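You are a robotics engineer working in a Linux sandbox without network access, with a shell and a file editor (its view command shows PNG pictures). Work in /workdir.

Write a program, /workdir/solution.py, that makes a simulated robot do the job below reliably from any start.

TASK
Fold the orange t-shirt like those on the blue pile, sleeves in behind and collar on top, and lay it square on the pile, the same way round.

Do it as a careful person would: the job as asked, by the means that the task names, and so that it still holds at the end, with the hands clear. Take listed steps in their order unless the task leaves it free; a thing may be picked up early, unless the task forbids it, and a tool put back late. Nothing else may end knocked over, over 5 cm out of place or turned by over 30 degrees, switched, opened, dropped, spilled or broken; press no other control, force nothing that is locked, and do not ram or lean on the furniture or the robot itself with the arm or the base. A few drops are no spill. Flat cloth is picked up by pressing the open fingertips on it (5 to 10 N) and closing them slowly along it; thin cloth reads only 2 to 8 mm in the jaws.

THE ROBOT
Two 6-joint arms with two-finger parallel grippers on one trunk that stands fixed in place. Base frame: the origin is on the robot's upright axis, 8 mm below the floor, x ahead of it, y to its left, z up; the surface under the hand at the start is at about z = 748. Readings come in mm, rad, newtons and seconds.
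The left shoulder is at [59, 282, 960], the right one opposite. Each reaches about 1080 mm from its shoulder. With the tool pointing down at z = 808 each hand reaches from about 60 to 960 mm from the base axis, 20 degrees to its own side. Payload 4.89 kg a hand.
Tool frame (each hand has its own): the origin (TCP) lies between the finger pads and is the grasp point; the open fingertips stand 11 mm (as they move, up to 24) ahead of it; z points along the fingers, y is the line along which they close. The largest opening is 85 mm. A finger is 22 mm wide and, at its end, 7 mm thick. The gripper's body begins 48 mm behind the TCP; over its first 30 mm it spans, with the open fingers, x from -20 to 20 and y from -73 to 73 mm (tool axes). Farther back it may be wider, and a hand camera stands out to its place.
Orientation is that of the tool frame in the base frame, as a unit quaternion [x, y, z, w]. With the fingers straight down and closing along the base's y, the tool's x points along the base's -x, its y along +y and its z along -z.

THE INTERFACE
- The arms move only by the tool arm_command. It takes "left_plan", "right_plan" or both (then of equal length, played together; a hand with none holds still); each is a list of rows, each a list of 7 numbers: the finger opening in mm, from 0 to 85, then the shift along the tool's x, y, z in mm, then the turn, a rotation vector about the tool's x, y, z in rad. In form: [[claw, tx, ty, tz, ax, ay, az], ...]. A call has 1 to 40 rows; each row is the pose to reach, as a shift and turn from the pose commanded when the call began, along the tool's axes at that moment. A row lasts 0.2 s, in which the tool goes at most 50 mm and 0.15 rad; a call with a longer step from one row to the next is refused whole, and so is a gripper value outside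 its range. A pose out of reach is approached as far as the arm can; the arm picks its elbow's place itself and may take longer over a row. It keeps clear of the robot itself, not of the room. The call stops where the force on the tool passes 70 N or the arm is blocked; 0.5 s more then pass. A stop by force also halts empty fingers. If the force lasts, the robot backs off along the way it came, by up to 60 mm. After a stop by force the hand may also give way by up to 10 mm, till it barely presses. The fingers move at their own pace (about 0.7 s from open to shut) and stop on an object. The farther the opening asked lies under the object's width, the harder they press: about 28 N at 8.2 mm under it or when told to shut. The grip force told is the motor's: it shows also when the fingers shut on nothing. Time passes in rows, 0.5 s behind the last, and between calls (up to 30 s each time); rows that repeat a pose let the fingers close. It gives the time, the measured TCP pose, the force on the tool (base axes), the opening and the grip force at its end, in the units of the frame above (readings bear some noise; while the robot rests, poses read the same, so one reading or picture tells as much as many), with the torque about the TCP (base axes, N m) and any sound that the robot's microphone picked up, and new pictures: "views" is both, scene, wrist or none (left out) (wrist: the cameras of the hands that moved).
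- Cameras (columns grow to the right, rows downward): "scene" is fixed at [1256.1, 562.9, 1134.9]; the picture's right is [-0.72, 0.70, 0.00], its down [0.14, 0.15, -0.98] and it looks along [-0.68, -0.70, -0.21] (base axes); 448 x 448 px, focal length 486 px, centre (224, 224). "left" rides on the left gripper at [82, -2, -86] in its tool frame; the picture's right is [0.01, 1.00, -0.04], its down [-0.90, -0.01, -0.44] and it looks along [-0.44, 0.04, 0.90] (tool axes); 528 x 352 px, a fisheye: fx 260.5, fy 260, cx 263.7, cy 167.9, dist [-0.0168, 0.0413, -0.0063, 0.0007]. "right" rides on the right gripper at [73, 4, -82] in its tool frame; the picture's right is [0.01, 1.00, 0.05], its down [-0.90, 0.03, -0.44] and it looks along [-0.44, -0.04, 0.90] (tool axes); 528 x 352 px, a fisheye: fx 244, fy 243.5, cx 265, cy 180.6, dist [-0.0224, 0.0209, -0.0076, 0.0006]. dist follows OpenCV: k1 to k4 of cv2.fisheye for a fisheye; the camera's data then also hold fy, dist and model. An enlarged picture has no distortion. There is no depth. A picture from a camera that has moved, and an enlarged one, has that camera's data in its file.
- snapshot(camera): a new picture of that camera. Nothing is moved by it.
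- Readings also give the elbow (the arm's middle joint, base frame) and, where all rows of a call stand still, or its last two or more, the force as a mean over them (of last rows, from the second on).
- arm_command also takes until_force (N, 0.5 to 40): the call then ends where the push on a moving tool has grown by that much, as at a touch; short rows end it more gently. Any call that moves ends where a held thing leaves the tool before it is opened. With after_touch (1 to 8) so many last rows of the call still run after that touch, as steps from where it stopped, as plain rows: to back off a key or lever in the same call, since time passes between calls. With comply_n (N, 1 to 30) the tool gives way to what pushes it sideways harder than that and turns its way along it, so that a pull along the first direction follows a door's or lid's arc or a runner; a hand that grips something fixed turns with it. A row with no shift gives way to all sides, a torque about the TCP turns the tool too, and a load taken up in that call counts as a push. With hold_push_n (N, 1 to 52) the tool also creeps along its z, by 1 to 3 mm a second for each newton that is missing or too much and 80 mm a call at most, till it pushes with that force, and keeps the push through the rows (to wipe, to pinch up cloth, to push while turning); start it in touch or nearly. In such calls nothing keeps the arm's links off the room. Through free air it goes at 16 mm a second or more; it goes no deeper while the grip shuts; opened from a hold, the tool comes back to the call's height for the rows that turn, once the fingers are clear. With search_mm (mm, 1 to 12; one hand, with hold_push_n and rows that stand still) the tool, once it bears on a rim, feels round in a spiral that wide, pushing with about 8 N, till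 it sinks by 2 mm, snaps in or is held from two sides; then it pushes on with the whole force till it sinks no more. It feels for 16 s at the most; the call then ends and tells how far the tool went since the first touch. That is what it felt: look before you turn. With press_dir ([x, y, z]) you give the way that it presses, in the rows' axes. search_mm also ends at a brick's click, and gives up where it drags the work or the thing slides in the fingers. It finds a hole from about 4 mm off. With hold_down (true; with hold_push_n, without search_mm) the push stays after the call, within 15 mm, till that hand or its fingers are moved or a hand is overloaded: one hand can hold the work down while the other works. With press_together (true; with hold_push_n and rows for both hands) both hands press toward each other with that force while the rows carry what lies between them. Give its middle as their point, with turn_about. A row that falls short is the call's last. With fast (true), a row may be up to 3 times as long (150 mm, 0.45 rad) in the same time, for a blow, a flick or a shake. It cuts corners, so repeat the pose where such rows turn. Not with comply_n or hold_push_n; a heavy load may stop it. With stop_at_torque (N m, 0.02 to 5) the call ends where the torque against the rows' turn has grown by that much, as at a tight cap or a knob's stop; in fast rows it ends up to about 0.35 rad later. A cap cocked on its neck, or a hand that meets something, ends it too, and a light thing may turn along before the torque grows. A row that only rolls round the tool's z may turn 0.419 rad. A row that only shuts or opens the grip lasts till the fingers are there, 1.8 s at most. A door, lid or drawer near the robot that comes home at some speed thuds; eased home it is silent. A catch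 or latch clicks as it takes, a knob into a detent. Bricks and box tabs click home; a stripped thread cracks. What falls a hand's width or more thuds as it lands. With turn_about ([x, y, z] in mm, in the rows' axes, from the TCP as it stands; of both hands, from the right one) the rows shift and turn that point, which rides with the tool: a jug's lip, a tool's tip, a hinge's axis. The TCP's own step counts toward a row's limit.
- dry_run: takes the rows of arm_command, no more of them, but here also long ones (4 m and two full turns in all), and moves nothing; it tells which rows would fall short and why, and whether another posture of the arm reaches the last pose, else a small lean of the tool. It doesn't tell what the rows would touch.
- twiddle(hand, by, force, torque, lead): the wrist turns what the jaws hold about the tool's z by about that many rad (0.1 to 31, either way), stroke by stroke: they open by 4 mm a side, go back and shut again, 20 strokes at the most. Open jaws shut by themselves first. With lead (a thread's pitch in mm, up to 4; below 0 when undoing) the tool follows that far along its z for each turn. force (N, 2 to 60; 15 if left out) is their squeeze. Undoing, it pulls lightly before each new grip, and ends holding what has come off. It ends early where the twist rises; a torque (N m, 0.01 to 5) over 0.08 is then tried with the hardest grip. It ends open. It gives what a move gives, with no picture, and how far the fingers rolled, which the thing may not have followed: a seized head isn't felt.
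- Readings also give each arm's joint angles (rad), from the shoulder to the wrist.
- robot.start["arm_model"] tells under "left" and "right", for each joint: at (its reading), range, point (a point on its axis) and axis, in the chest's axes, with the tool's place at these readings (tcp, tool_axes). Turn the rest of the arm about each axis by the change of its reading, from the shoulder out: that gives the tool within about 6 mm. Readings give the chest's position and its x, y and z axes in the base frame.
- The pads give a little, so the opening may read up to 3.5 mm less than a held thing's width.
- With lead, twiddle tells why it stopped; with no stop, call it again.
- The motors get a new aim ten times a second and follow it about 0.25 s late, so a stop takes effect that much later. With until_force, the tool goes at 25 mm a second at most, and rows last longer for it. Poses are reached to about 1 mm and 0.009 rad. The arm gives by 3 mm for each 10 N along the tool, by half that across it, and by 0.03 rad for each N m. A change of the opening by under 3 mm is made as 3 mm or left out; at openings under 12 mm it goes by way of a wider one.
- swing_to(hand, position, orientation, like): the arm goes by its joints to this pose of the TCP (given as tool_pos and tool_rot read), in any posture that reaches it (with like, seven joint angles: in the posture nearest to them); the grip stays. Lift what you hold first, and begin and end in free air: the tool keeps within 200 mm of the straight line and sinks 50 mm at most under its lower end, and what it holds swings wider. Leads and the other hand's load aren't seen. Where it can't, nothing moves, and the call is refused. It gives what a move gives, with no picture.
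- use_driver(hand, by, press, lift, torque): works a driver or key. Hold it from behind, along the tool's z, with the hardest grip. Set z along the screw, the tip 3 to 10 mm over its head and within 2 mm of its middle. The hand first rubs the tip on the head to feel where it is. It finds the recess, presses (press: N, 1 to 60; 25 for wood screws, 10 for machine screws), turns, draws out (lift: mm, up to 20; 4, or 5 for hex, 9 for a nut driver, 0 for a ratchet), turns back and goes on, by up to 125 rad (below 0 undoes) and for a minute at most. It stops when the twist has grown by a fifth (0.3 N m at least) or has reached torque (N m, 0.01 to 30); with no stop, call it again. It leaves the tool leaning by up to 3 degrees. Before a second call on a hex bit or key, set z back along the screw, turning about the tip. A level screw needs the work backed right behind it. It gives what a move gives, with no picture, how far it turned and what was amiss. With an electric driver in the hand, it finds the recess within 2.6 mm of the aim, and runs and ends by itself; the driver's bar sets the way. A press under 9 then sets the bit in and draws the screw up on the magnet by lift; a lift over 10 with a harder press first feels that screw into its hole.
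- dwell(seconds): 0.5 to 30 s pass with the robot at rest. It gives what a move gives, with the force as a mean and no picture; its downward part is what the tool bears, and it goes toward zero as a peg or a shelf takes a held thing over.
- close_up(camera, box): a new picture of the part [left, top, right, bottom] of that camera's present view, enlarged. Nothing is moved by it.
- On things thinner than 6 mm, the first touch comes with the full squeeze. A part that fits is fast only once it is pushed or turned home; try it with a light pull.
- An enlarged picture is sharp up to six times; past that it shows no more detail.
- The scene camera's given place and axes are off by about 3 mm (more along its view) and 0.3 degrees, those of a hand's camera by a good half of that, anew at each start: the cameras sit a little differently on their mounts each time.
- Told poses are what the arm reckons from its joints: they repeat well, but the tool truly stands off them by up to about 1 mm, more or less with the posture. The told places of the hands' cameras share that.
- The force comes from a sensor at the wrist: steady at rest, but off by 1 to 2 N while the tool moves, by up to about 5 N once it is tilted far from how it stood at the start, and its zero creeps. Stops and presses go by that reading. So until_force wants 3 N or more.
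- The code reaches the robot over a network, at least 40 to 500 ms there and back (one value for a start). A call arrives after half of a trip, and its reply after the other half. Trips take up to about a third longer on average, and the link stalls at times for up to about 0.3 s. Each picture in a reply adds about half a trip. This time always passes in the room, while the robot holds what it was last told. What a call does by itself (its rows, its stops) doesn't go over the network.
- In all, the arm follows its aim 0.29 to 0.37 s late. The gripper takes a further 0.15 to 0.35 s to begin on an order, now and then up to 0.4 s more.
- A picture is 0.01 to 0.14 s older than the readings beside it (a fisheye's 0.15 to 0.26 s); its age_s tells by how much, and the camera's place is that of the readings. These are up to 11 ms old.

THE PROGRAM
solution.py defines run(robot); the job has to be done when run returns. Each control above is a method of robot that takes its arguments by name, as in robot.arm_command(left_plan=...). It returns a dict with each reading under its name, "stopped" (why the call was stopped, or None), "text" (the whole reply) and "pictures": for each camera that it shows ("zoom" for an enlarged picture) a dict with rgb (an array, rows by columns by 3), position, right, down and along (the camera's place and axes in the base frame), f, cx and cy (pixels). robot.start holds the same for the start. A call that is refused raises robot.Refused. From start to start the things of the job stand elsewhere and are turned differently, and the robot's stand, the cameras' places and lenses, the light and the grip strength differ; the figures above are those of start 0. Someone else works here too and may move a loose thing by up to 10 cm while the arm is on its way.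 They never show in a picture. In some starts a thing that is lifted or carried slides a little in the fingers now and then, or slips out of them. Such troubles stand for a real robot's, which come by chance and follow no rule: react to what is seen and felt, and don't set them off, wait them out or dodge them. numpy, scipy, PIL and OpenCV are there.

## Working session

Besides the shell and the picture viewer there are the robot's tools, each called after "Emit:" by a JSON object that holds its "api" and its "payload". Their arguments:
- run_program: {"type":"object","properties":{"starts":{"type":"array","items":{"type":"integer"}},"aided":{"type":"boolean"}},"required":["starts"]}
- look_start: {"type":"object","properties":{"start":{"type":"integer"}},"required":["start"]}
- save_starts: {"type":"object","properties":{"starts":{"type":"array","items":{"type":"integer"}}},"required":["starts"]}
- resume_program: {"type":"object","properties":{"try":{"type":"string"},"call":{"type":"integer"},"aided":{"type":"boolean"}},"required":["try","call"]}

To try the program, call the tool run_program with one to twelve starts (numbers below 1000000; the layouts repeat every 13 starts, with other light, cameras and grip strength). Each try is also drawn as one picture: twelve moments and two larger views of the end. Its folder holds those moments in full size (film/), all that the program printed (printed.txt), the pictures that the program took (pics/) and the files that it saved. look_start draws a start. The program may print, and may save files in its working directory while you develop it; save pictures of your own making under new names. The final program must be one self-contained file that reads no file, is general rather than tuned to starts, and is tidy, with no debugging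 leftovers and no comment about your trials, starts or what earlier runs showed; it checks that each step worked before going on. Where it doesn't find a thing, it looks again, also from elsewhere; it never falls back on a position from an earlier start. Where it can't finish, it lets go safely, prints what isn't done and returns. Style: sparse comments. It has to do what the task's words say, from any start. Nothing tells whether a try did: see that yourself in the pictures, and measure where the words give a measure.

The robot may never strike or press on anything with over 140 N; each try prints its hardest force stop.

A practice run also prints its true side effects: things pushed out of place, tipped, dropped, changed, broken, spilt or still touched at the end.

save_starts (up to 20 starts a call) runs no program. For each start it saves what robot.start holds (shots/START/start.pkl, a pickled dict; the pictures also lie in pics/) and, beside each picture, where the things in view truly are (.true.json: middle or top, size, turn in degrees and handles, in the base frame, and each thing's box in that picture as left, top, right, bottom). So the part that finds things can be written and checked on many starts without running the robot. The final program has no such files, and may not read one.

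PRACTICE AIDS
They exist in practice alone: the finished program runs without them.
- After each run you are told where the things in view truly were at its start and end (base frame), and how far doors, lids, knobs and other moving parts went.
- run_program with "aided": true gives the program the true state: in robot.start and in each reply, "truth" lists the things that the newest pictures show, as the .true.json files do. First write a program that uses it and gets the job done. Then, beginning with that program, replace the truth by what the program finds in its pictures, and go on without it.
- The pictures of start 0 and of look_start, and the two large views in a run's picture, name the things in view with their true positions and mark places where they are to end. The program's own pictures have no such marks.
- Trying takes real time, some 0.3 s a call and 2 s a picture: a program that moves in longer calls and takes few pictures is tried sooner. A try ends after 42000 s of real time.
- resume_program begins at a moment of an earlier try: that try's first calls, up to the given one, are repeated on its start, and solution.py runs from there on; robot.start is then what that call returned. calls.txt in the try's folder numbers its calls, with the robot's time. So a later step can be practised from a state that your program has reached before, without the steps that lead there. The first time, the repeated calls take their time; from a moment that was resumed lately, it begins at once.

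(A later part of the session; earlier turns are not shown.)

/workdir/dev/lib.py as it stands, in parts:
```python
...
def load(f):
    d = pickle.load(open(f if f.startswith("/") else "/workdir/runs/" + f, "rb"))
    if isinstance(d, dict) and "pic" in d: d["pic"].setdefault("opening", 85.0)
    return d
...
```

```bash
cd /workdir && cat src/h_job.py; cat dev/hooks.py; cat mk.sh; cat dev/t9.py dev/p.py
```

```text
# ---------------------------------------------------------------- the job

class Job:
    """Each step begins with a fresh look. The shirt is folded face down, with its collar toward the robot."""

    def __init__(self, robot):
        self.bench = Bench()
        self.arms = Arms(robot, self.bench)
        self.eyes = Eyes(robot, self.arms, self.bench)
        self.hands = Hands(self.arms, self.bench)
        self.step, self.sides, self.half = self.survey, [], None
        self.heap_turned, self.shakes = False, 0

    def survey(self):
        self.eyes.find_bench()
        self.half = self.bench.pile.size[1] / 2 - 2
        self.step = self.spread

    def spread(self):
        sight = self.eyes.look()
        frame = sight.fit(PATTERN)
        known = sight.match(frame) > 0.3
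        collar = known and sight.match(frame, SHOULDERS) > 0.55
        face_up = collar and sight.neckline(frame) > 0.21
        flat = collar and sight.match(frame) > 0.55 and sight.inside(frame.place(TRUNK)).min() > 4 - 4 * self.shakes
        askew = wrap(np.pi - frame.angle)
        mark(f"m={sight.match(frame):.2f} h={sight.match(frame, HEM):.2f} s={sight.match(frame, SHOULDERS):.2f} n={sight.neckline(frame):.2f} t={sight.inside(frame.place(TRUNK)).min():.0f}\n", (frame.place(PATTERN), (0, 255, 0), 1))
        if face_up and abs(frame.angle) > 0.8:
            self.hands.swivel(sight, -frame.angle)
        elif flat and not face_up and abs(askew) < 0.5:
            self.sides = []
            self.fold_side(sight, sight.spine(self.half, []))
        elif flat and not face_up and abs(askew) < 1.5:
            self.hands.swivel(sight, askew)
        elif known and sight.match(frame, HEM) > 0.5 and abs(frame.angle) < 1.9:
            self.shake_out(sight, frame, [(-LENGTH, BODY), (-LENGTH, -BODY)], 1)
        elif collar and abs(askew) < 1.5:
            self.shake_out(sight, frame, [(-42, 125), (-42, -125)], -1)
        else:
            self.open_heap(sight)

    def open_heap(self, sight):
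        arms, hands, tips = self.arms, self.hands, sight.tips()
        frame = Frame(sight.middle, 0.0)
        if norm(tips[0] - tips[1]) < 330 and not self.heap_turned:
            after = Frame(np.array([140.0, self.bench.lane]), wrap(np.pi / 2 - bearing(tips[0] - tips[1])))
            legs = arms.easiest([way for h in HANDS for way in hands.plan_slide({h: sight.middle}, frame, after, 85.0)])
            self.heap_turned = True
            if legs:
                return hands.slide(legs, 50.0)
        self.shake_out(sight, frame, frame.own(tips), 0)

    def shake_out(self, sight, frame, points, inward):
        """Hangs the shirt up by two points of the frame and lays it out again.

        Inward is 1 at the hem, -1 at the shoulders and 0 where the points are just the ends of a bundle.
        """
        hands = self.hands
        points = np.array(points, float)
        grips = frame.own(np.array([sight.snap(p, INSET) for p in frame.place(points)]))
        mark(f"hold {inward}", (frame.place(grips), (255, 0, 0), 5))

        def overhang(f):
            return max(0.0, 14 - f.place(points)[:, 0].min())

        def plan(f):
            pair = f.place(grips)
            pair = dict(zip(HANDS, pair[np.argsort(-self.bench.world(xyz(pair, 0.0))[:, 1] - pair[:, 1])]))
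            if not overhang(f) and all(self.arms.spare(h, p) > 0 for h, p in pair.items()):
                middle = f.place(frame.own(sight.middle))
                return hands.plan_hold(pair, {h: inward * towards(f.angle) if inward else unit(middle - p)
                                              for h, p in pair.items()})

        legs = plan(frame)
        if legs is None:
            return hands.bring(sight, frame, lambda f: max(0, 50 - hands.reach(f.place(grips)))
                               + 2 * max(0, 45 - f.place(points)[:, 0].min()), plan)
        widest = {1: 2 * (BODY - INSET) + 6, -1: 260.0, 0: 500.0}[inward]
        hands.lay_out(hands.hold_up(legs, widest), 450.0)
        self.heap_turned, self.shakes = False, self.shakes + 1

    def fold_on(self):
        """Checks the side folds by the shirt's width, and makes the next fold."""
        sight = self.eyes.look(8.0)
        for sides in (self.sides, self.sides[:-1]):
            frame = sight.spine(self.half, sides)
            waist, chest = sight.edges(frame, range(-240, -401, -40)), sight.edges(frame, range(-70, -191, -30))
            misfit = waist[1] + waist[-1] - (2 * BODY - len(sides) * (BODY - self.half))
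            mark(f"{misfit.round().astype(int).tolist()}{[chest[s].max() for s in sides]}\n".replace(" ", ""), (frame.place([(a, b * self.half) for a in range(0, -440, -8) for b in (-1, 0, 1)]), (0, 255, 0), 1))
            if sides and abs(misfit).max() < 35 and all(chest[side].max() < self.half + 35 for side in sides):
                self.sides = sides
                return (self.fold_side if len(sides) < 2 else self.fold_half)(sight, frame)
        self.step = self.spread

    def fold_side(self, sight, frame):
        hands, moves = self.hands, {}
        for side in {1, -1} - set(self.sides):
            moves[side] = []
            for point, height, slack in (((-128, 235), 16.0 + 8 * len(self.sides), 10), ((22 - LENGTH, BODY), 11.0, 0)):
                a, b = frame.own(sight.snap(frame.place(np.multiply(point, [1, side])), INSET))
                moves[side].append(((a, b), (a, side * (2 * self.half + slack) - b), height))

        def paths(f, side):
            return [arc(f.place(start), f.place(end), height) for start, end, height in moves[side]]

        def lack(f):
            return max(0, 30 - max(hands.reach(paths(f, side)) for side in moves)) + 0.6 * max(0, 20 - f.origin[0])

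        def plan(f):
            for side in sorted(moves, key=lambda side: -hands.reach(paths(f, side))):
                legs = hands.plan_fold(paths(f, side))
                if legs:
                    return side, legs

        found = plan(frame)
        if found is None:
            mark("bring")
            return hands.bring(sight, frame, lack, plan)
        mark("side", ([found[1][k][h].tip for h in HANDS for k in (2, -1)], (255, 0, 0), 5))
        self.sides.append(found[0])
        self.step = self.fold_on
        if hands.fold(found[1], 12.0) and len(self.sides) == 2:
            hands.pat(frame, [(-55, self.half - 36, 5), (-55, 36 - self.half, 5), (-132, -22, 7), (-132, 22, 7)])

    def fold_half(self, sight, frame):
        hands, hem = self.hands, sight.hem(frame)
        across = [side * (edge[0] - 16) for side, edge in sight.edges(frame, [-75]).items()]
        starts = np.array([(np.clip(sight.extent(frame, (-90, b), (1, 0)) - 103, -55, -28), b) for b in across])
        ends = hem + starts * [-1, 1] - [12, np.mean(across)]

        def paths(f, drag):
            return [arc(f.place(start), f.place(end), 22.0, drag) for start, end in zip(starts, ends)]

        def drags(f):
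            """The pulls that bring the hem within reach, best first; the fold should stay on the bench."""
            crease = f.place(hem + [200, 0])[0]
            return sorted(np.arange(0.0, crease + 40, 15.0), key=lambda drag: max(0, 45 - hands.reach(paths(f, drag)))
                          + 0.3 * abs(crease - drag - 90))

        def lack(f):
            return max(0, 20 - hands.reach(paths(f, drags(f)[0]))) + 2 * max(0, 55 - f.place(starts)[:, 0].min())

        def plan(f):
            for drag in drags(f)[:4] if f.place(starts)[:, 0].min() > 33 else ():
                legs = hands.plan_fold(paths(f, drag), opening=46.0, dip=0.15, slack=0.3)
                if legs:
                    return legs, f._replace(origin=f.place([drag, 0]))

        def drift():
            off = self.eyes.glance(drawn.place(hem)).hem(drawn) - hem
            mark(f"drift {off.round()}"); peek(hands, "top", ("scene", "left", "right"))
            return turned(off, drawn.angle) * (abs(off) < [70, 35]).all()

        found = plan(frame)
        if found is None:
            mark("bring")
            return hands.bring(sight, frame, lack, plan)
        mark("half", (frame.place(np.vstack([starts, ends])), (255, 0, 0), 5))
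        legs, drawn = found
        self.step = self.press
        if not hands.fold(legs, 28.0, drift, 2.8):
            self.step = self.fold_on

    def press(self):
        """Checks the folded shirt's shape, and presses its creases."""
        sight, pile = self.eyes.look(12.0), self.bench.pile
        packet = sight.oblong(pile.angle)
        mark(f"{packet.size.round()} {packet.angle:.2f} {sight.area / packet.size.prod():.2f}")
        if (abs(packet.size - pile.size) > 45).any():
            self.step = self.spread
            return
        crease = 20 - packet.size[0] / 2
        self.step = self.put_on_pile
        self.hands.pat(packet, [(crease, -48, 8), (crease, 48, 8), (20, 35, 11), (20, -35, 11)])

    def put_on_pile(self):
        self.eyes.look_at_pile()
        hands, sight, pile = self.hands, self.eyes.look(12.0), self.bench.pile
        packet = sight.oblong(pile.angle)
        frame, excess = Frame(packet.middle, packet.angle), packet.size - pile.size
        mark(f"{packet.size.round()} {frame.angle:.2f}"); peek(hands, "packet", ("scene",))
        side, inset = -np.sign(pile.own(frame.origin)[1]), np.clip(10 + excess[1] / 2, 16, 28)
        grip = frame.own(sight.snap(frame.place([frame.own(sight.middle)[0] - 4, side * packet.size[1] / 2]), inset))
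        goal = pile.place(grip + [0, -side * 6])

        def lack(f):
            along, across = abs(pile.own(f.origin))
            return max(0, along - 25) + 2 * max(0, 290 - across) + 300 * max(0, abs(wrap(f.angle - pile.angle)) - 0.1)

        def plan(f):
            return lack(f) < 40 and hands.plan_stack(f, grip, inset, goal)

        legs = plan(frame)
        if not legs:
            mark("bring")
            return hands.bring(sight, frame, lack, plan, 25.0)
        hands.stack(legs)
        self.step = self.inspect
        length, width = pile.size / 2
        hands.pat(pile, [(grip[0], side * (width - 48), 12), (length - 38, side * 42, 8), (length - 38, -side * 42, 8)], pile.height)

    def inspect(self):
        grid, rgb, seen = self.eyes.view_pile(15.0)
        sight, pile = self.eyes.silhouette(grid, [(rgb, seen)]), self.bench.pile
        final(self, sight)
        outline = pile.own(sight.outline)
        self.misfit = abs(np.array([outline.max(0), -outline.min(0)]) - pile.size / 2).max()
        self.step = None if pile.inside(sight.middle) > 0 else self.press

    def withdraw(self):
        arms = self.arms
        for move in (self.hands.put_down, lambda: self.hands.jaws(HANDS, 60.0),
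                     lambda: arms.move({h: arms.rest(h) for h in HANDS}, tolerance=25)):
            with contextlib.suppress(Setback, arms.robot.Refused):
                move()


def run(robot):
    job, setbacks = Job(robot), 0
    for _ in range(50):
        try:
            job.hands.put_down()
            job.step()
        except (Setback, robot.Refused) as trouble:
            print(f"Setback: {trouble}")
            setbacks += 1
        if job.step is None or setbacks > 8 or job.arms.reply["t"] > 620:
            break
    job.withdraw()
    if job.step:
        print(f"Not done: the shirt does not lie folded on the pile; gave up at the step '{job.step.__name__}'.")
    elif job.misfit > 25:
        print(f"Not quite done: the folded shirt lies on the pile, but {job.misfit:.0f} mm off its edges.")
    else:
        print(f"Done: the folded shirt lies on the pile, within {job.misfit:.0f} mm of its edges.")


# ---- dev hooks
import pickle, time
_T0 = time.time()
_N = [0]; _L = [0]
_pic = Eyes.picture
def _picture(self, hand, wide=None, points=None):
    keep = {}
    class R:
        def __getattr__(s, name):
            def f(**k):
                keep["r"] = getattr(robot, name)(**k)
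                return keep["r"]
            return f
    robot, self.robot = self.robot, R()
    try:
        pic = _pic(self, hand, wide, points)
    finally:
        self.robot = robot
    _N[0] += 1
    tr = keep["r"].get("truth")
    tr = (tr["things"] if isinstance(tr, dict) else tr) if tr else []
    self.truth = next((o for o in tr if o["name"].startswith("orange")), getattr(self, "truth", None))
    pickle.dump({"pic": pic, "truth": tr, "origin": self.bench.origin, "angle": self.bench.angle}, open(f"p{_N[0]:03d}_{hand}{'' if wide is None else '_z'}.pkl", "wb"))
    return pic
Eyes.picture = _picture
_LOG = open("log.txt", "w")
def dbg(*a):
    print(*a, file=_LOG, flush=True)
_send = Arms.send
def _send2(self, rows, options):
    try:
        return _send(self, rows, options)
    except Setback as e:
        dbg("   SETBACK", str(e)[:120], [l[:160] for l in self.reply["text"].split("\n") if "out of reach" in l])
        raise
    finally:
        r = self.reply
        if 'out of reach' in r['text']: dbg('   SHORT', [l[:200] for l in r['text'].split('\n') if 'out of reach' in l])
        dbg(f"   t={r['t']} real={time.time()-_T0:.0f} n={len(rows)}", *[f"{h[0]}: {self.now(h).tip.round(1).tolist()} y={self.now(h).yaw:.2f} ln={self.now(h).lean.round(2).tolist()} e={norm(self.sent[h][0]-self.measured(h)[0]):.1f} F={r[h+'_ft_force']} o={r[h+'_opening']}" for h in HANDS],
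            [l[:100] for l in r["text"].split("\n") if "sound" in l or "heard" in l] or "")
Arms.send = _send2
def save_img(name, im):
    cv2.imwrite(name + ".png", np.ascontiguousarray(np.clip(im, 0, 255).astype(np.uint8)[::-1, ::-1, ::-1]))
def save_map(eyes, name="map"):
    b = eyes.bench
    pics, shirt = eyes.scan()
    im = np.mean([b.from_above(p, b.grid, 0.0)[0] * (0.5 + 0.5 * b.from_above(p, b.grid, 0.0)[1][..., None]) for p in pics], 0)
    for m, c in ((shirt, (255, 0, 255)), (b.clutter, (255, 0, 0)), (b.pile.inside(b.grid.points) > 0, (255, 255, 0)), (b.grid.points[..., 0] > 0, (0, 255, 0)), (norm(b.grid.points - b.pile.place([90, 0])) < 12, (255, 255, 0))):
        im[m & ~ndimage.binary_erosion(m)] = c
    save_img(name, im)
def guarded(f):
    def run(robot):
        import traceback
        try:
            f(robot)
        except Exception as e:
            dbg(traceback.format_exc())
            tb = traceback.extract_tb(e.__traceback__)
            print("EXC", type(e).__name__, str(e)[:100], [f"{t.name}:{t.lineno}" for t in tb[1:]])
    return run
_look = Eyes.look
def _look2(self, *a):
    s = _look(self, *a); _L[0] = _N[0]
    tr = getattr(self, "truth", None)
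    t = self.bench.local(np.array(tr["own_corners"] + [tr["neck"]], float)) if tr else None
    pickle.dump({"low": s.grid.low, "mask": s.mask, "n": _N[0], "truth": t, "open": tr and tr["lies_open"], "t": self.arms.reply["t"], "clutter": self.bench.clutter, "lane": self.bench.lane, "top": tr and tr["top_z"] - self.bench.origin[2]}, open(f"look{_N[0]:03d}.pkl", "wb"))
    dbg("LOOK", _N[0], "area", s.area, "open", tr and tr["lies_open"], "top", tr and round(tr["top_z"] - self.bench.origin[2]), "lane", self.bench.lane, None if t is None else t.round().astype(int).tolist())
    return s
Eyes.look = _look2
def save_bench(eyes):
    bench = eyes.bench
    pickle.dump(dict(origin=bench.origin, angle=bench.angle, end=bench.end, clutter=bench.clutter, pile=tuple(bench.pile), posts={h: tuple(a) for h, a in eyes.posts.items()}), open("bench.pkl", "wb"))
    dbg("BENCH", bench.origin.round(1), bench.angle, bench.pile)
def restore(eyes, run):
    d = pickle.load(open(f"/workdir/runs/{run}/bench.pkl", "rb")); b = eyes.bench
    b.origin, b.angle, b.end, b.clutter, b.pile = d["origin"], d["angle"], d["pile"][0][1] - 243, d["clutter"], Oblong(*d["pile"])
    eyes.posts = {h: Aim(*a) for h, a in d["posts"].items()}
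    b.map_obstacles(); save_bench(eyes)
def peek(hands, tag, cams=("scene", "right")):
    for c in cams:
        r = hands.arms.robot.snapshot(camera=c)
        cv2.imwrite(f"k_{int(hands.arms.reply['t']):04d}_{tag}_{c}.png", np.ascontiguousarray(r["pictures"][c]["rgb"][..., ::-1]))
    tr = r.get("truth")
    tr = (tr["things"] if isinstance(tr, dict) else tr) if tr else []
    dbg("PEEK", tag, [(o["name"][:8], hands.bench.local(np.array(o["centre"], float)).round().astype(int).tolist(), o.get("top_z") if o["name"].startswith("or") else "") for o in tr if "shirt" in o["name"]])

def mark(text, *items):
    dbg("MARK", text.strip())
    f = f"mark{_L[0]:03d}.pkl"
    import os
    old = pickle.load(open(f, "rb")) if os.path.exists(f) else ([], "")
    pickle.dump((old[0] + [(np.array(p), c, r) for p, c, r in items], old[1] + text + ("" if text.endswith("\n") else " ")), open(f, "wb"))
def final(job, sight):
    pile = job.bench.pile; p = pile.own(sight.outline); ob = sight.oblong(pile.angle)
    im = sight.views[0][0].copy(); m = pile.inside(sight.grid.points) > 0; im[m & ~ndimage.binary_erosion(m)] = (0, 255, 255)
    first = False
    h = job.eyes.pile_hand(); g = Grid(pile.middle - 160, pile.middle + 160, 0.8); z = job.eyes.picture(h, job.eyes.picture(h), xyz(g.points[::399, ::399].reshape(-1, 2), pile.height))
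    im = job.bench.from_above(z, g, pile.height + 15)[0]; m = pile.inside(g.points) > 0; im[m & ~ndimage.binary_erosion(m)] = (0, 255, 255); tr = getattr(job.eyes, "truth", None)
    save_img("final0" if first else "final", im); peek(job.hands, "end", ("scene",))
    t = f"FINAL far/left {(p.max(0) - pile.size / 2).round()} near/right {(-p.min(0) - pile.size / 2).round()} size {ob.size.round()} turn {np.degrees(wrap(ob.angle - pile.angle)):.0f}"
    t += f" top {tr['top_z'] - job.bench.origin[2] - pile.height:.0f}" if tr else ""
    dbg(t); first or print(t)
_survey = Job.survey
def _survey2(self):
    _survey(self); save_bench(self.eyes)
Job.survey = _survey2
PEEKS = False
_jaws = Hands.jaws
def _jaws2(self, hands, opening):
    if PEEKS and opening > 0: peek(self, "held", tuple(hands))
    _jaws(self, hands, opening)
    if PEEKS and opening > 0: peek(self, "open", tuple(hands))
Hands.jaws = _jaws2
#!/bin/bash
# usage: mk.sh dev/tX.py  -> solution.py with dev hooks
cd /workdir
cat src/*.py dev/hooks.py "$@" > solution.py
echo -e "\nrun = guarded(run)" >> solution.py
python3 -m py_compile solution.py && rm -rf __pycache__ && wc -l solution.py

def run(robot):
    job = Job(robot); restore(job.eyes, RUN); job.half = job.bench.pile.size[1] / 2 - 2
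    job.step, job.sides, job.shakes = getattr(job, STEP), SIDES, 2
    for _ in range(12):
        job.step()
        if job.step is None or job.step.__name__ == STOP: break
RUN, STEP, SIDES, STOP, PEEKS = "032_start4", "spread", [], "", True
```

```bash
cd /workdir && ls runs | tail -15 && cat lg.sh sp.sh dev/ed.py && grep -n "SETBACK\|MARK\|LOOK" runs/036_start125/log.txt | cut -c1-200; grep -n -B3 -A3 SETBACK runs/036_start125/log.txt | cut -c1-260
```

```text
035_start113
035_start114
035_start116
036_start117
036_start118
036_start119
036_start121
036_start122
036_start123
036_start124
036_start125
036_start126
036_start127
036_start128
036_start129
#!/bin/bash
# lg.sh run [n]  : non-motion log lines, then the last n motion lines
grep -v "^   t=" /workdir/runs/$1/log.txt | grep -v "^  File\|^    \|^Traceback\|^BENCH\|^$" | sed 's/np.float64//g; s/\.0\b//g' | cut -c1-220
grep "^   t=" /workdir/runs/$1/log.txt | tail -${2:-0} | sed 's/\.0\b//g; s/, /,/g' | cut -c1-220
#!/bin/bash
# sp.sh run t0 t1 : motion lines in a time span
grep "^   t=" /workdir/runs/$1/log.txt | awk -F'[= ]+' "\$3>$2 && \$3<$3" | sed -E 's/real=[0-9]* //; s/ e=[0-9.]*//g; s/, /,/g; s/([0-9]{2,})\.[0-9]\b/\1/g; s/\.0\b//g; s/\b0\././g; s/^ *//'
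def edit(p, *pairs):
    p='/workdir/src/'+p; s=open(p).read()
    for a,b in pairs:
        if isinstance(a,tuple):
            i=s.index(a[0]); j=s.index(a[1],i) if a[1] else len(s); s=s[:i]+b+s[j:]
        else:
            assert s.count(a)==1,(p,a,s.count(a)); s=s.replace(a,b)
    open(p,'w').write(s)
18:LOOK 12 area 36602.0 open 0.24 top 72 lane 60.0 [[184, -18, 0], [173, 49, 1], [165, 90, 5], [207, -96, 0], [210, 103, 1]]
19:MARK m=0.18 h=0.00 s=0.50 n=0.21 t=-155
24:LOOK 16 area 38832.0 open 0.25 top 60 lane 60.0 [[137, 81, 0], [128, 13, 0], [125, -29, 6], [153, 174, 0], [78, -32, 1]]
25:MARK m=0.19 h=0.00 s=0.50 n=0.14 t=-256
26:MARK hold 0
40:LOOK 20 area 132337.0 open 0.86 top 22 lane 60.0 [[212, 282, 1], [52, 45, 13], [250, -205, 10], [444, 180, 12], [425, -74, 20]]
41:MARK m=0.68 h=0.92 s=1.00 n=0.15 t=-22
42:MARK hold 1
56:LOOK 24 area 147440.0 open 0.96 top 21 lane 60.0 [[451, 215, 9], [467, -101, 7], [122, -180, 8], [117, 286, 9], [35, 51, 1]]
57:MARK m=0.95 h=1.00 s=0.99 n=0.07 t=14
58:MARK side
66:LOOK 28 area 111555.0 open 0.72 top 32 lane 60.0 [[456, 80, 14], [468, -95, 8], [123, -179, 9], [142, 26, 28], [38, 55, 1]]
67:MARK [-1,-3,-5,-5,-4][np.float64(97.5)]
68:MARK bring
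74:LOOK 32 area 111497.0 open 0.73 top 30 lane 60.0 [[448, 247, 14], [462, 74, 8], [126, -12, 9], [141, 194, 27], [37, 222, 1]]
75:MARK [4,3,2,-1,-2][np.float64(101.5)]
76:MARK side
84:LOOK 36 area 110471.0 open 0.73 top 30 lane 60.0 [[455, 243, 14], [462, 74, 9], [137, -10, 7], [141, 193, 27], [37, 222, 1]]
85:MARK [66,64,60,59,58][np.float64(107.5),np.float64(229.5)]
86:MARK [-3,-5,-7,-10,-12][np.float64(101.5)]
87:MARK side
97:LOOK 40 area 80920.0 open 0.53 top 31 lane 60.0 [[456, 242, 14], [465, 180, 12], [139, 258, 25], [144, 196, 17], [39, 219, 1]]
98:MARK [11,10,8,5,4][np.float64(99.5),np.float64(92.5)]
99:MARK half
101:   SETBACK stopped in row 1 (left hand): the held thing left the tool; the commanded pose is now the measured one []
106:LOOK 44 area 78126.0 open 0.52 top 31 lane 60.0 [[438, 247, 14], [449, 184, 11], [122, 258, 25], [130, 196, 20], [31, 219, 1]]
107:MARK [437. 194.] -0.00 0.92
109:LOOK 48 area 79995.0 open 0.52 top 31 lane 60.0 [[438, 247, 14], [449, 184, 11], [122, 258, 25], [130, 196, 20], [31, 219, 1]]
110:MARK m=0.30 h=0.49 s=0.49 n=0.39 t=-104
111:MARK hold 0
114:   SETBACK stopped in row 4 (right hand): the held thing left the tool; the commanded pose is now the measured one []
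122:LOOK 52 area 51227.0 open 0.34 top 69 lane 60.0 [[159, 272, 3], [158, 164, 1], [205, -8, 4], [146, -32, 66], [88, -16, 1]]
123:MARK m=0.24 h=0.00 s=0.50 n=0.09 t=-272
124:MARK hold 0
138:LOOK 56 area 96996.0 open 0.62 top 31 lane 60.0 [[432, 234, 1], [297, 89, 5], [449, -140, 0], [149, 143, 9], [220, -95, 1]]
139:MARK m=0.41 h=0.13 s=1.00 n=0.10 t=-158
140:MARK hold -1
154:LOOK 60 area 143729.0 open 0.92 top 31 lane 60.0 [[70, 219, 1], [74, -48, 7], [367, -150, 12], [399, 301, 10], [492, 65, 16]]
155:MARK m=0.84 h=1.00 s=0.96 n=0.15 t=11
156:MARK hold 1
170:LOOK 64 area 135100.0 open 0.89 top 27 lane 60.0 [[459, 199, 5], [473, -75, 6], [140, -165, 7], [112, 154, 17], [43, 41, 1]]
171:MARK m=0.85 h=1.00 s=1.00 n=0.09 t=14
172:MARK side
180:LOOK 68 area 108244.0 open 0.71 top 59 lane 60.0 [[458, 69, 19], [474, -78, 5], [140, -164, 7], [116, 139, 12], [46, 47, 1]]
181:MARK [-1,-8,-9,-14,-17][np.float64(103.5)]
182:MARK bring
188:LOOK 72 area 108779.0 open 0.72 top 42 lane 60.0 [[451, 234, 9], [471, 93, 5], [144, 0, 7], [115, 303, 8], [49, 214, 1]]
189:MARK [5,1,-1,-10,-11][np.float64(105.5)]
190:MARK side
98-MARK [11,10,8,5,4][np.float64(99.5),np.float64(92.5)]
99-MARK half
100-   t=333.9 real=2514 n=19 l: [66.3, 301.5, 0.5] y=-1.58 ln=[0.15, -0.0] e=1.8 F=[0.4, 0.5, 3.0] o=46.2 r: [59.1, 143.5, 0.5] y=1.56 ln=[0.15, -0.0] e=1.5 F=[-0.3, -0.7, 0.4] o=45.9 
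101:   SETBACK stopped in row 1 (left hand): the held thing left the tool; the commanded pose is now the measured one []
102-   t=336.4 real=2591 n=1 l: [66.0, 300.9, 4.4] y=-1.58 ln=[0.15, 0.0] e=0.0 F=[0.1, 0.3, 2.3] o=4.1 r: [59.2, 144.1, 4.1] y=1.56 ln=[0.15, 0.0] e=0.0 F=[0.1, -0.4, 1.9] o=3.7 
103-   t=338.1 real=2637 n=1 l: [66.0, 300.9, 4.4] y=-1.58 ln=[0.15, 0.0] e=1.3 F=[0.2, 0.3, -0.1] o=40.0 r: [59.2, 144.1, 4.1] y=1.56 ln=[0.15, 0.0] e=1.0 F=[-0.2, -0.8, -0.1] o=39.6 
104-   t=339.6 real=2660 n=3 l: [66.0, 301.0, 93.7] y=-1.58 ln=[0.13, -0.04] e=0.6 F=[0.3, 0.3, -0.6] o=40.0 r: [58.9, 143.9, 94.0] y=1.56 ln=[0.13, 0.05] e=0.5 F=[-0.4, 0.2, -0.6] o=39.6 
--
111-MARK hold 0
112-   t=362.3 real=2697 n=21 l: [448.0, 308.4, 0.5] y=-1.17 ln=[0.03, -0.38] e=2.9 F=[0.1, 0.5, 2.5] o=25.5 r: [36.0, 171.4, 0.5] y=-1.33 ln=[0.12, 0.03] e=2.4 F=[-0.5, -1.2, 5.5] o=26.3 
113-   t=368.2 real=2810 n=1 l: [448.0, 308.4, 0.5] y=-1.17 ln=[0.03, -0.38] e=2.8 F=[0.5, 0.1, 2.8] o=1.5 r: [36.0, 171.4, 0.5] y=-1.33 ln=[0.12, 0.03] e=1.9 F=[-0.1, -0.7, 6.0] o=8.5 
114:   SETBACK stopped in row 4 (right hand): the held thing left the tool; the commanded pose is now the measured one []
115-   t=369.9 real=2841 n=20 l: [384.2, 303.0, 73.0] y=-0.98 ln=[-0.01, -0.24] e=0.0 F=[0.9, 0.4, -0.7] o=1.5 r: [36.1, 123.5, 73.1] y=-1.14 ln=[0.03, 0.0] e=0.0 F=[-0.3, -0.4, -0.1] o=0.0 
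116-   t=373.4 real=2899 n=12 l: [384.2, 303.0, 480.0] y=-0.98 ln=[0.46, -0.27] e=1.4 F=[0.4, 0.2, -1.7] o=1.5 r: [36.0, 123.6, 249.9] y=-1.14 ln=[0.0, 0.0] e=0.1 F=[-0.2, -0.3, -0.2] o=0.0 
117-   t=383.2 real=3030 n=40 l: [130.0, 148.8, 234.0] y=-0.98 ln=[0.07, -0.04] e=0.8 F=[0.4, 0.1, -0.2] o=1.5 r: [-271.0, -373.9, 330.4] y=-0.72 ln=[-0.0, -0.0] e=0.7 F=[-0.1, -0.4, 0.2] o=0.0 
```

```bash
cd /workdir && grep -n "SETBACK\|MARK\|SHORT" runs/036_start118/log.txt | cut -c1-220; python3 dev/looks.py 4 380 '036_start118' && echo ok
```

```text
19:MARK m=0.18 h=0.00 s=0.50 n=0.17 t=-196
25:MARK m=0.18 h=0.00 s=0.50 n=0.10 t=-254
26:MARK hold 0
43:MARK m=0.38 h=0.80 s=0.95 n=0.09 t=-33
44:MARK hold 1
61:MARK m=0.60 h=0.91 s=0.88 n=0.07 t=-4
62:MARK hold -1
79:MARK m=0.35 h=0.08 s=0.59 n=0.02 t=-39
80:MARK hold 0
87:MARK m=0.34 h=0.43 s=0.49 n=0.06 t=-30
88:MARK hold 0
95:MARK m=0.58 h=0.89 s=0.44 n=0.05 t=-41
96:MARK hold 1
102:MARK m=0.41 h=0.92 s=0.53 n=0.12 t=-31
103:MARK hold 1
120:MARK m=0.51 h=0.74 s=0.97 n=0.11 t=-11
121:MARK hold -1
138:MARK m=0.35 h=0.00 s=0.97 n=0.11 t=-51
139:MARK hold 0
146:MARK m=0.39 h=0.00 s=0.97 n=0.11 t=-27
147:MARK hold 0
154:MARK m=0.43 h=0.00 s=0.96 n=0.12 t=-17
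155:MARK hold 0
161:MARK m=0.43 h=0.21 s=0.96 n=0.11 t=-17
162:MARK hold 0
169:MARK m=0.55 h=0.39 s=0.97 n=0.12 t=-11
170:MARK hold 0
177:MARK m=0.58 h=0.80 s=0.92 n=0.13 t=-40
178:MARK hold 1
184:MARK m=0.46 h=0.91 s=0.95 n=0.14 t=-29
185:MARK hold 1
ok
```

View /workdir/pics/m.png

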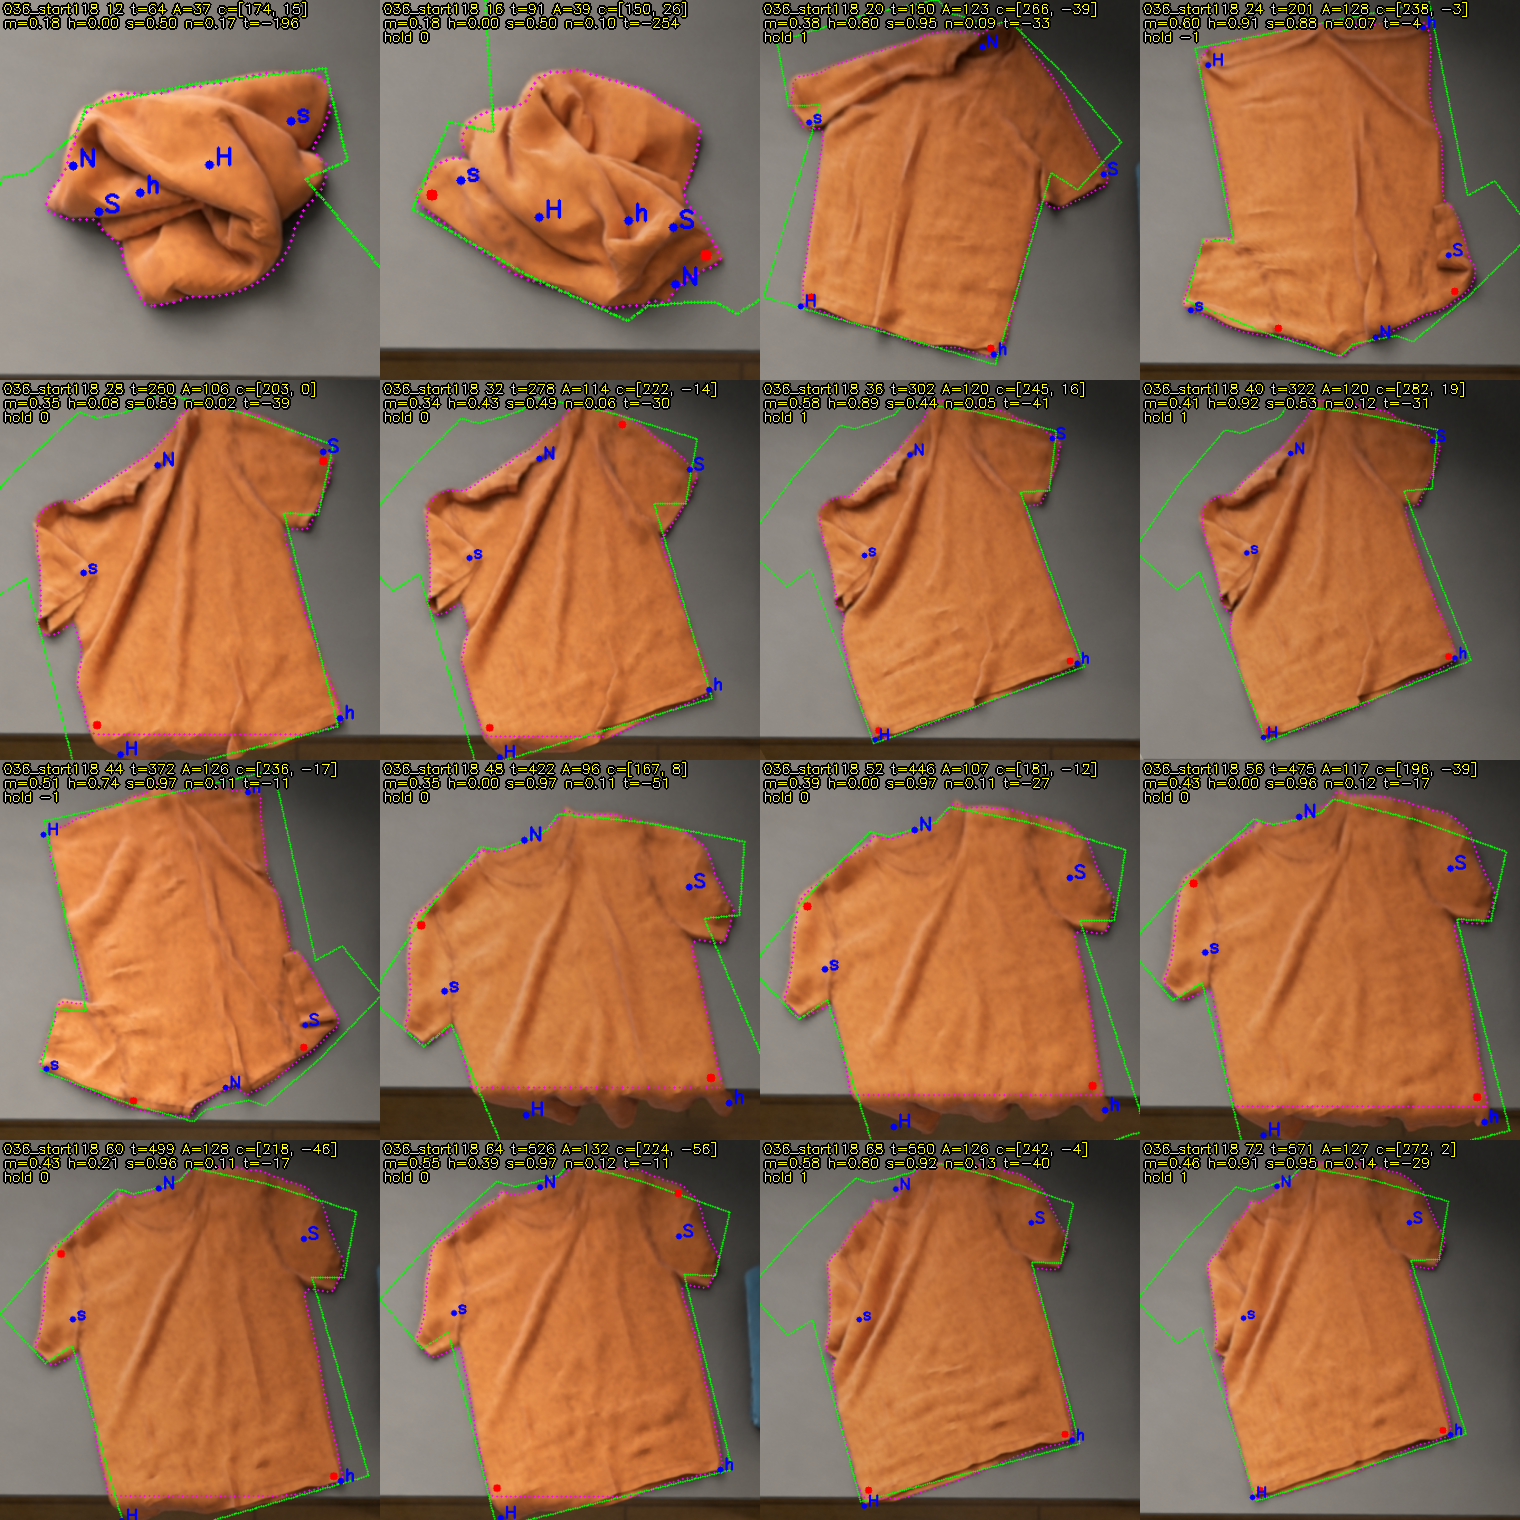

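```bash
cd /workdir && grep -h FINAL runs/036_*/log.txt runs/035_*/log.txt; ls runs/036_start122 | head -80 | tr '\n' ' '; python3 - <<'E'
import pickle,glob
f=sorted(glob.glob('/workdir/runs/036_start122/p*.pkl'))[-1]
d=pickle.load(open(f,'rb'))
for o in d['truth']:
    if 'shirt' in o['name']: print(o)
E
./sp.sh 036_start118 91 260
```

```text
FINAL far/left [ 5. 15.] near/right [6. 1.] size [220. 200.] turn 5 top 34
FINAL far/left [-7. 18.] near/right [-9.  2.] size [204. 206.] turn -1 top 49
FINAL far/left [5. 9.] near/right [-1.  7.] size [217. 198.] turn 3 top 36
FINAL far/left [ 9. -3.] near/right [-8.  7.] size [220. 186.] turn -2 top 35
FINAL far/left [11.  6.] near/right [ 0. 14.] size [227. 203.] turn -2 top 42
FINAL far/left [2. 2.] near/right [ 5. 13.] size [225. 197.] turn -1 top 37
FINAL far/left [-16.   7.] near/right [4. 6.] size [212. 198.] turn 3 top 39
FINAL far/left [2. 7.] near/right [-4.  1.] size [219. 191.] turn 0 top 35
FINAL far/left [-5.  7.] near/right [8. 9.] size [214. 204.] turn 5 top 38
FINAL far/left [-3. 19.] near/right [ 6. 12.] size [218. 213.] turn 4 top 38
FINAL far/left [-14.  13.] near/right [14.  7.] size [211. 195.] turn 9 top 41
FINAL far/left [-10.  13.] near/right [14.  7.] size [211. 195.] turn 9 top 41
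FINAL far/left [ 4. -6.] near/right [ 9. 11.] size [227. 189.] turn 3 top 36
FINAL far/left [ 4. -5.] near/right [ 9. 10.] size [227. 189.] turn 3 top 35
FINAL far/left [10.  1.] near/right [2. 6.] size [223. 185.] turn -4 top 37
FINAL far/left [9. 2.] near/right [-0.  7.] size [222. 188.] turn -3 top 35
FINAL far/left [3. 3.] near/right [7. 4.] size [191. 226.] turn -87 top 38
FINAL far/left [7. 3.] near/right [6. 4.] size [230. 192.] turn 3 top 37
FINAL far/left [5. 7.] near/right [8. 4.] size [199. 220.] turn -85 top 41
FINAL far/left [6. 7.] near/right [7. 4.] size [196. 223.] turn -86 top 38
FINAL far/left [-10.   7.] near/right [5. 7.] size [215. 195.] turn 4 top 42
FINAL far/left [-7.  6.] near/right [4. 8.] size [217. 194.] turn 4 top 36
FINAL far/left [-9. 15.] near/right [14.  1.] size [223. 195.] turn 9 top 43
FINAL far/left [-6. 14.] near/right [14.  1.] size [223. 195.] turn 8 top 37
FINAL far/left [17. -2.] near/right [-5.  1.] size [234. 178.] turn 1 top 39
FINAL far/left [20. -1.] near/right [-5.  0.] size [235. 180.] turn 1 top 38
FINAL far/left [-9. 12.] near/right [ 6. 10.] size [214. 206.] turn 3 top 42
FINAL far/left [-9. 12.] near/right [ 6. 11.] size [214. 206.] turn 3 top 40
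FINAL far/left [1. 7.] near/right [12. 18.] size [223. 200.] turn 5 top 38
FINAL far/left [1. 8.] near/right [12. 18.] size [222. 200.] turn 6 top 36
bench.pkl calls.txt film film.png final.png k_0336_top_left.png k_0336_top_right.png k_0336_top_scene.png k_0385_packet_scene.png k_0425_end_scene.png log.txt look012.pkl look016.pkl look020.pkl look024.pkl look028.pkl look032.pkl look036.pkl look042.pkl look047.pkl mark012.pkl mark016.pkl mark020.pkl mark024.pkl mark028.pkl mark032.pkl mark036.pkl mark042.pkl mark047.pkl p001_left.pkl p002_right.pkl p003_left.pkl p004_right.pkl p005_left.pkl p006_right.pkl p007_right.pkl p008_right.pkl p009_left.pkl p010_right.pkl p011_left_z.pkl p012_right_z.pkl p013_left.pkl p014_right.pkl p015_left_z.pkl p016_right_z.pkl p017_left.pkl p018_right.pkl p019_left_z.pkl p020_right_z.pkl p021_left.pkl p022_right.pkl p023_left_z.pkl p024_right_z.pkl p025_left.pkl p026_right.pkl p027_left_z.pkl p028_right_z.pkl p029_left.pkl p030_right.pkl p031_left_z.pkl p032_right_z.pkl p033_left.pkl p034_right.pkl p035_left_z.pkl p036_right_z.pkl p037_left.pkl p038_right.pkl p039_left.pkl p040_right.pkl p041_left_z.pkl p042_right_z.pkl p043_right.pkl p044_left.pkl p045_right.pkl p046_left_z.pkl p047_right_z.pkl p048_right.pkl p049_right.pkl p050_right_z.pkl pics {'name': 'orange t-shirt', 'centre': [674.0, -599.0, 796.0], 'corners': [[802.0, -552.0, 789.0], [607.0, -491.0, 792.0], [566.0, -661.0, 798.0], [749.0, -709.0, 792.0]], 'top_z': 819.0, 'own_corners': [[766.0, -591.0, 792.0], [743.0, -656.0, 790.0], [717.0, -562.0, 801.0], [695.0, -572.0, 794.0]], 'lies_open': 0.26, 'neck': [781.0, -634.0, 784.0]}
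{'name': 'folded blue t-shirt', 'centre': [679.0, -598.0, 772.0], 'size': [189.0, 229.0, 21.0], 'yaw': -103.0, 'tilt': 0, 'foot_top_z': [762.0, 783.0]}
{'name': 'folded blue t-shirt', 'centre': [688.0, -608.0, 751.0], 'size': [189.0, 229.0, 21.0], 'yaw': -106.0, 'tilt': 0, 'foot_top_z': [739.0, 764.0]}
t=91 n=20 l: [-50,149,530] y=-.00 ln=[.34,0] F=[.3,-.5,.4] o=84 r: [40,-150,529] y=.00 ln=[.27,0] F=[-.3,0,-.1] o=84 
t=103 n=27 l: [145,148,.5] y=.02 ln=[.36,-.11] F=[.6,-.5,1] o=25 r: [91,-96,.5] y=2.67 ln=[.05,.11] F=[-.5,-.5,3.6] o=26 
t=109 n=1 l: [145,148,.5] y=.02 ln=[.36,-.11] F=[.3,-.7,3.1] o=2.3 r: [91,-96,.5] y=2.67 ln=[.05,.11] F=[.8,.4,5.4] o=3.9 
t=113 n=16 l: [40,130,480] y=.24 ln=[.48,.15] F=[-.4,.6,-.4] o=2.3 r: [40,-90,480] y=2.89 ln=[0,0] F=[-.4,-.2,-.2] o=3.9 
t=118 n=40 l: [39,173,481] y=.24 ln=[.48,.15] F=[-2.5,-1.7,1.2] o=2.3 r: [40,-132,479] y=2.89 ln=[-0,-0] F=[1.1,1.4,.3] o=3.9 
t=119 n=1 l: [30,166,480] y=.24 ln=[.47,.17] F=[-1.5,-.4,.2] o=2.3 r: [30,-126,480] y=2.89 ln=[0,0] F=[.2,.5,-.3] o=3.9 
t=126 n=30 l: [170,153,12] y=.24 ln=[.48,.14] F=[-.6,0,1.5] o=2.3 r: [286,-113,12] y=2.89 ln=[0,0] F=[-.1,2.1,1.2] o=3.9 
t=127 n=1 l: [170,153,12] y=.24 ln=[.48,.14] F=[-.5,.8,1.3] o=2.3 r: [286,-113,12] y=2.89 ln=[0,0] F=[.3,1.1,.4] o=26 
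t=129 n=4 l: [170,153,12] y=.24 ln=[.48,.14] F=[-.6,1.1,1.2] o=2.3 r: [302,-113,102] y=2.89 ln=[-0,0] F=[-.1,.8,-.4] o=26 
t=134 n=18 l: [170,153,12] y=.24 ln=[.48,.14] F=[-.7,.5,1] o=2.3 r: [183,20,30] y=.78 ln=[0,0] F=[-.1,.4,0] o=49 
t=137 n=11 l: [171,154,11] y=.24 ln=[.49,.14] F=[-.7,.7,1.7] o=2.3 r: [183,20,1.3] y=.78 ln=[0,-.01] F=[-.4,.1,2] o=49 
t=138 n=1 l: [171,154,11] y=.24 ln=[.48,.14] F=[-.7,.8,1.4] o=2.3 r: [183,20,-.7] y=.78 ln=[0,-.01] F=[-.7,1.5,4.2] o=49 
t=140 n=1 l: [171,154,11] y=.24 ln=[.48,.14] F=[-.1,.8,1.1] o=26 r: [183,20,-.7] y=.78 ln=[0,-.01] F=[-.7,1.5,3.9] o=49 
t=141 n=4 l: [187,154,101] y=.24 ln=[.58,.17] F=[-.4,.4,.6] o=26 r: [183,20,-.7] y=.78 ln=[0,0] F=[-1,1.2,4.5] o=49 
t=145 n=15 l: [187,154,101] y=.24 ln=[.58,.17] F=[-.5,.6,.6] o=26 r: [405,19,99] y=.78 ln=[.22,.16] F=[-.6,-.1,-.5] o=49 
t=149 n=15 l: [-50,150,530] y=.00 ln=[.34,0] F=[.2,.5,.4] o=85 r: [40,-150,529] y=.00 ln=[.26,0] F=[.2,.5,.8] o=85 
t=161 n=23 l: [125,141,.5] y=-1.85 ln=[.22,.31] F=[-2.1,1,5.5] o=25 r: [58,-93,.5] y=1.29 ln=[.12,-.03] F=[-.1,0,2] o=26 
t=163 n=1 l: [125,141,.5] y=-1.85 ln=[.22,.31] F=[-1.7,1.8,4] o=2.1 r: [58,-93,.5] y=1.29 ln=[.12,-.03] F=[.1,-.2,3.3] o=3.1 
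t=168 n=17 l: [40,127,480] y=-1.58 ln=[.42,.34] F=[-1,1,.3] o=1.6 r: [40,-87,480] y=1.56 ln=[0,0] F=[.1,.1,0] o=2.9 
t=171 n=14 l: [40,169,480] y=-1.58 ln=[.42,.34] F=[-1.6,.8,-.1] o=1.6 r: [40,-129,480] y=1.56 ln=[0,0] F=[.2,.5,.3] o=2.9 
t=173 n=1 l: [30,169,480] y=-1.58 ln=[.4,.36] F=[-1.6,1.1,.5] o=1.6 r: [30,-129,480] y=1.56 ln=[0,0] F=[-.2,-.5,-.5] o=2.9 
t=180 n=30 l: [170,156,12] y=-1.58 ln=[.48,.14] F=[-.5,.6,1] o=1.6 r: [289,-116,12] y=1.56 ln=[0,0] F=[-.9,1.1,.4] o=2.9 
t=181 n=1 l: [170,156,12] y=-1.58 ln=[.48,.14] F=[-.5,.4,.8] o=1.6 r: [289,-116,12] y=1.56 ln=[0,0] F=[-.4,.7,.5] o=26 
t=183 n=4 l: [170,156,12] y=-1.58 ln=[.48,.14] F=[-.6,.9,.8] o=1.6 r: [305,-117,102] y=1.56 ln=[0,-0] F=[0,.5,.2] o=26 
t=185 n=8 l: [170,156,12] y=-1.58 ln=[.48,.14] F=[-.1,.9,1] o=1.6 r: [184,20,30] y=.78 ln=[0,0] F=[-.2,.6,.2] o=49 
t=188 n=11 l: [169,155,12] y=-1.58 ln=[.48,.14] F=[.2,.7,.7] o=1.6 r: [184,19,-.5] y=.78 ln=[-0,0] F=[-.9,-.3,2.1] o=49 
t=190 n=1 l: [169,155,12] y=-1.58 ln=[.48,.14] F=[0,.5,.7] o=1.6 r: [184,20,-2.5] y=.78 ln=[-0,0] F=[-1.8,-.4,5.2] o=49 
t=191 n=1 l: [169,155,12] y=-1.58 ln=[.48,.14] F=[-.3,.8,.6] o=25 r: [184,20,-2.5] y=.78 ln=[-0,0] F=[-1.5,-.4,5.4] o=49 
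t=193 n=4 l: [185,155,102] y=-1.58 ln=[.57,.17] F=[-.2,.7,.7] o=25 r: [184,20,-2.5] y=.78 ln=[0,0] F=[-1.3,-.5,4.8] o=50 
t=197 n=15 l: [185,155,102] y=-1.58 ln=[.57,.17] F=[-.5,1,.7] o=25 r: [405,19,99] y=.78 ln=[.22,.15] F=[-.8,-.3,-.2] o=49 
t=201 n=15 l: [-51,150,529] y=-.00 ln=[.34,-0] F=[.4,.3,.8] o=85 r: [39,-149,530] y=-.00 ln=[.27,-0] F=[-.9,.1,.1] o=84 
t=213 n=22 l: [54,64,.5] y=1.77 ln=[.12,.02] F=[.1,.5,6.3] o=26 r: [103,-169,.5] y=1.77 ln=[.12,.02] F=[-1,-.4,4.2] o=26 
t=214 n=1 l: [54,64,.5] y=1.77 ln=[.12,.02] F=[-.2,.2,4.8] o=1.6 r: [103,-169,.5] y=1.77 ln=[.12,.02] F=[0,-.3,3.2] o=2.9 
t=218 n=16 l: [40,124,480] y=1.56 ln=[.48,.15] F=[-.3,.6,0] o=1.6 r: [40,-84,480] y=1.56 ln=[0,0] F=[-.4,.6,-.2] o=2.9 
t=221 n=9 l: [40,150,480] y=1.56 ln=[.48,.15] F=[-.3,.4,.4] o=1.6 r: [40,-110,480] y=1.56 ln=[0,0] F=[-.5,.9,.2] o=2.9 
t=222 n=1 l: [30,150,480] y=1.56 ln=[.47,.16] F=[-.3,.3,.2] o=1.6 r: [30,-110,480] y=1.56 ln=[0,0] F=[-.3,.4,-.2] o=2.9 
t=229 n=29 l: [175,139,12] y=1.56 ln=[.48,.14] F=[.2,.4,.6] o=1.6 r: [279,-99,12] y=1.56 ln=[0,0] F=[-.8,1,.6] o=2.9 
t=231 n=1 l: [175,139,12] y=1.56 ln=[.48,.14] F=[-.2,.4,1.1] o=1.6 r: [279,-99,12] y=1.56 ln=[0,0] F=[-.7,.6,0] o=25 
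t=233 n=4 l: [175,139,12] y=1.56 ln=[.48,.14] F=[0,.8,.9] o=1.6 r: [294,-99,101] y=1.56 ln=[0,-0] F=[-.3,.2,.2] o=26 
t=235 n=8 l: [175,139,12] y=1.56 ln=[.48,.14] F=[-.6,.4,.9] o=1.6 r: [182,20,30] y=.78 ln=[-.14,.14] F=[-.4,.6,.8] o=49 
t=238 n=11 l: [175,140,11] y=1.56 ln=[.49,.14] F=[-.3,.2,.5] o=1.6 r: [181,20,6.8] y=.78 ln=[-.14,.14] F=[-1.6,.3,2.4] o=49 
t=239 n=1 l: [175,140,11] y=1.56 ln=[.48,.14] F=[-.4,.3,.8] o=1.6 r: [182,20,4.8] y=.78 ln=[-.14,.14] F=[-1.4,.5,3.4] o=49 
t=240 n=1 l: [175,140,11] y=1.56 ln=[.48,.14] F=[-.5,-.1,1.3] o=25 r: [182,20,4.8] y=.78 ln=[-.14,.14] F=[-1.3,.5,4.1] o=49 
t=242 n=4 l: [191,140,102] y=1.56 ln=[.63,-.03] F=[.8,.3,1.1] o=25 r: [182,20,4.8] y=.78 ln=[-.14,.14] F=[-2.1,.5,4.3] o=49 
t=246 n=15 l: [191,140,102] y=1.56 ln=[.63,-.03] F=[.9,-.4,.6] o=25 r: [405,20,99] y=.78 ln=[.22,.16] F=[-.6,.3,-.5] o=49 
t=250 n=15 l: [-50,149,529] y=.00 ln=[.34,0] F=[0,-.2,.2] o=85 r: [41,-150,530] y=.00 ln=[.26,0] F=[-.9,.5,.9] o=85 
```

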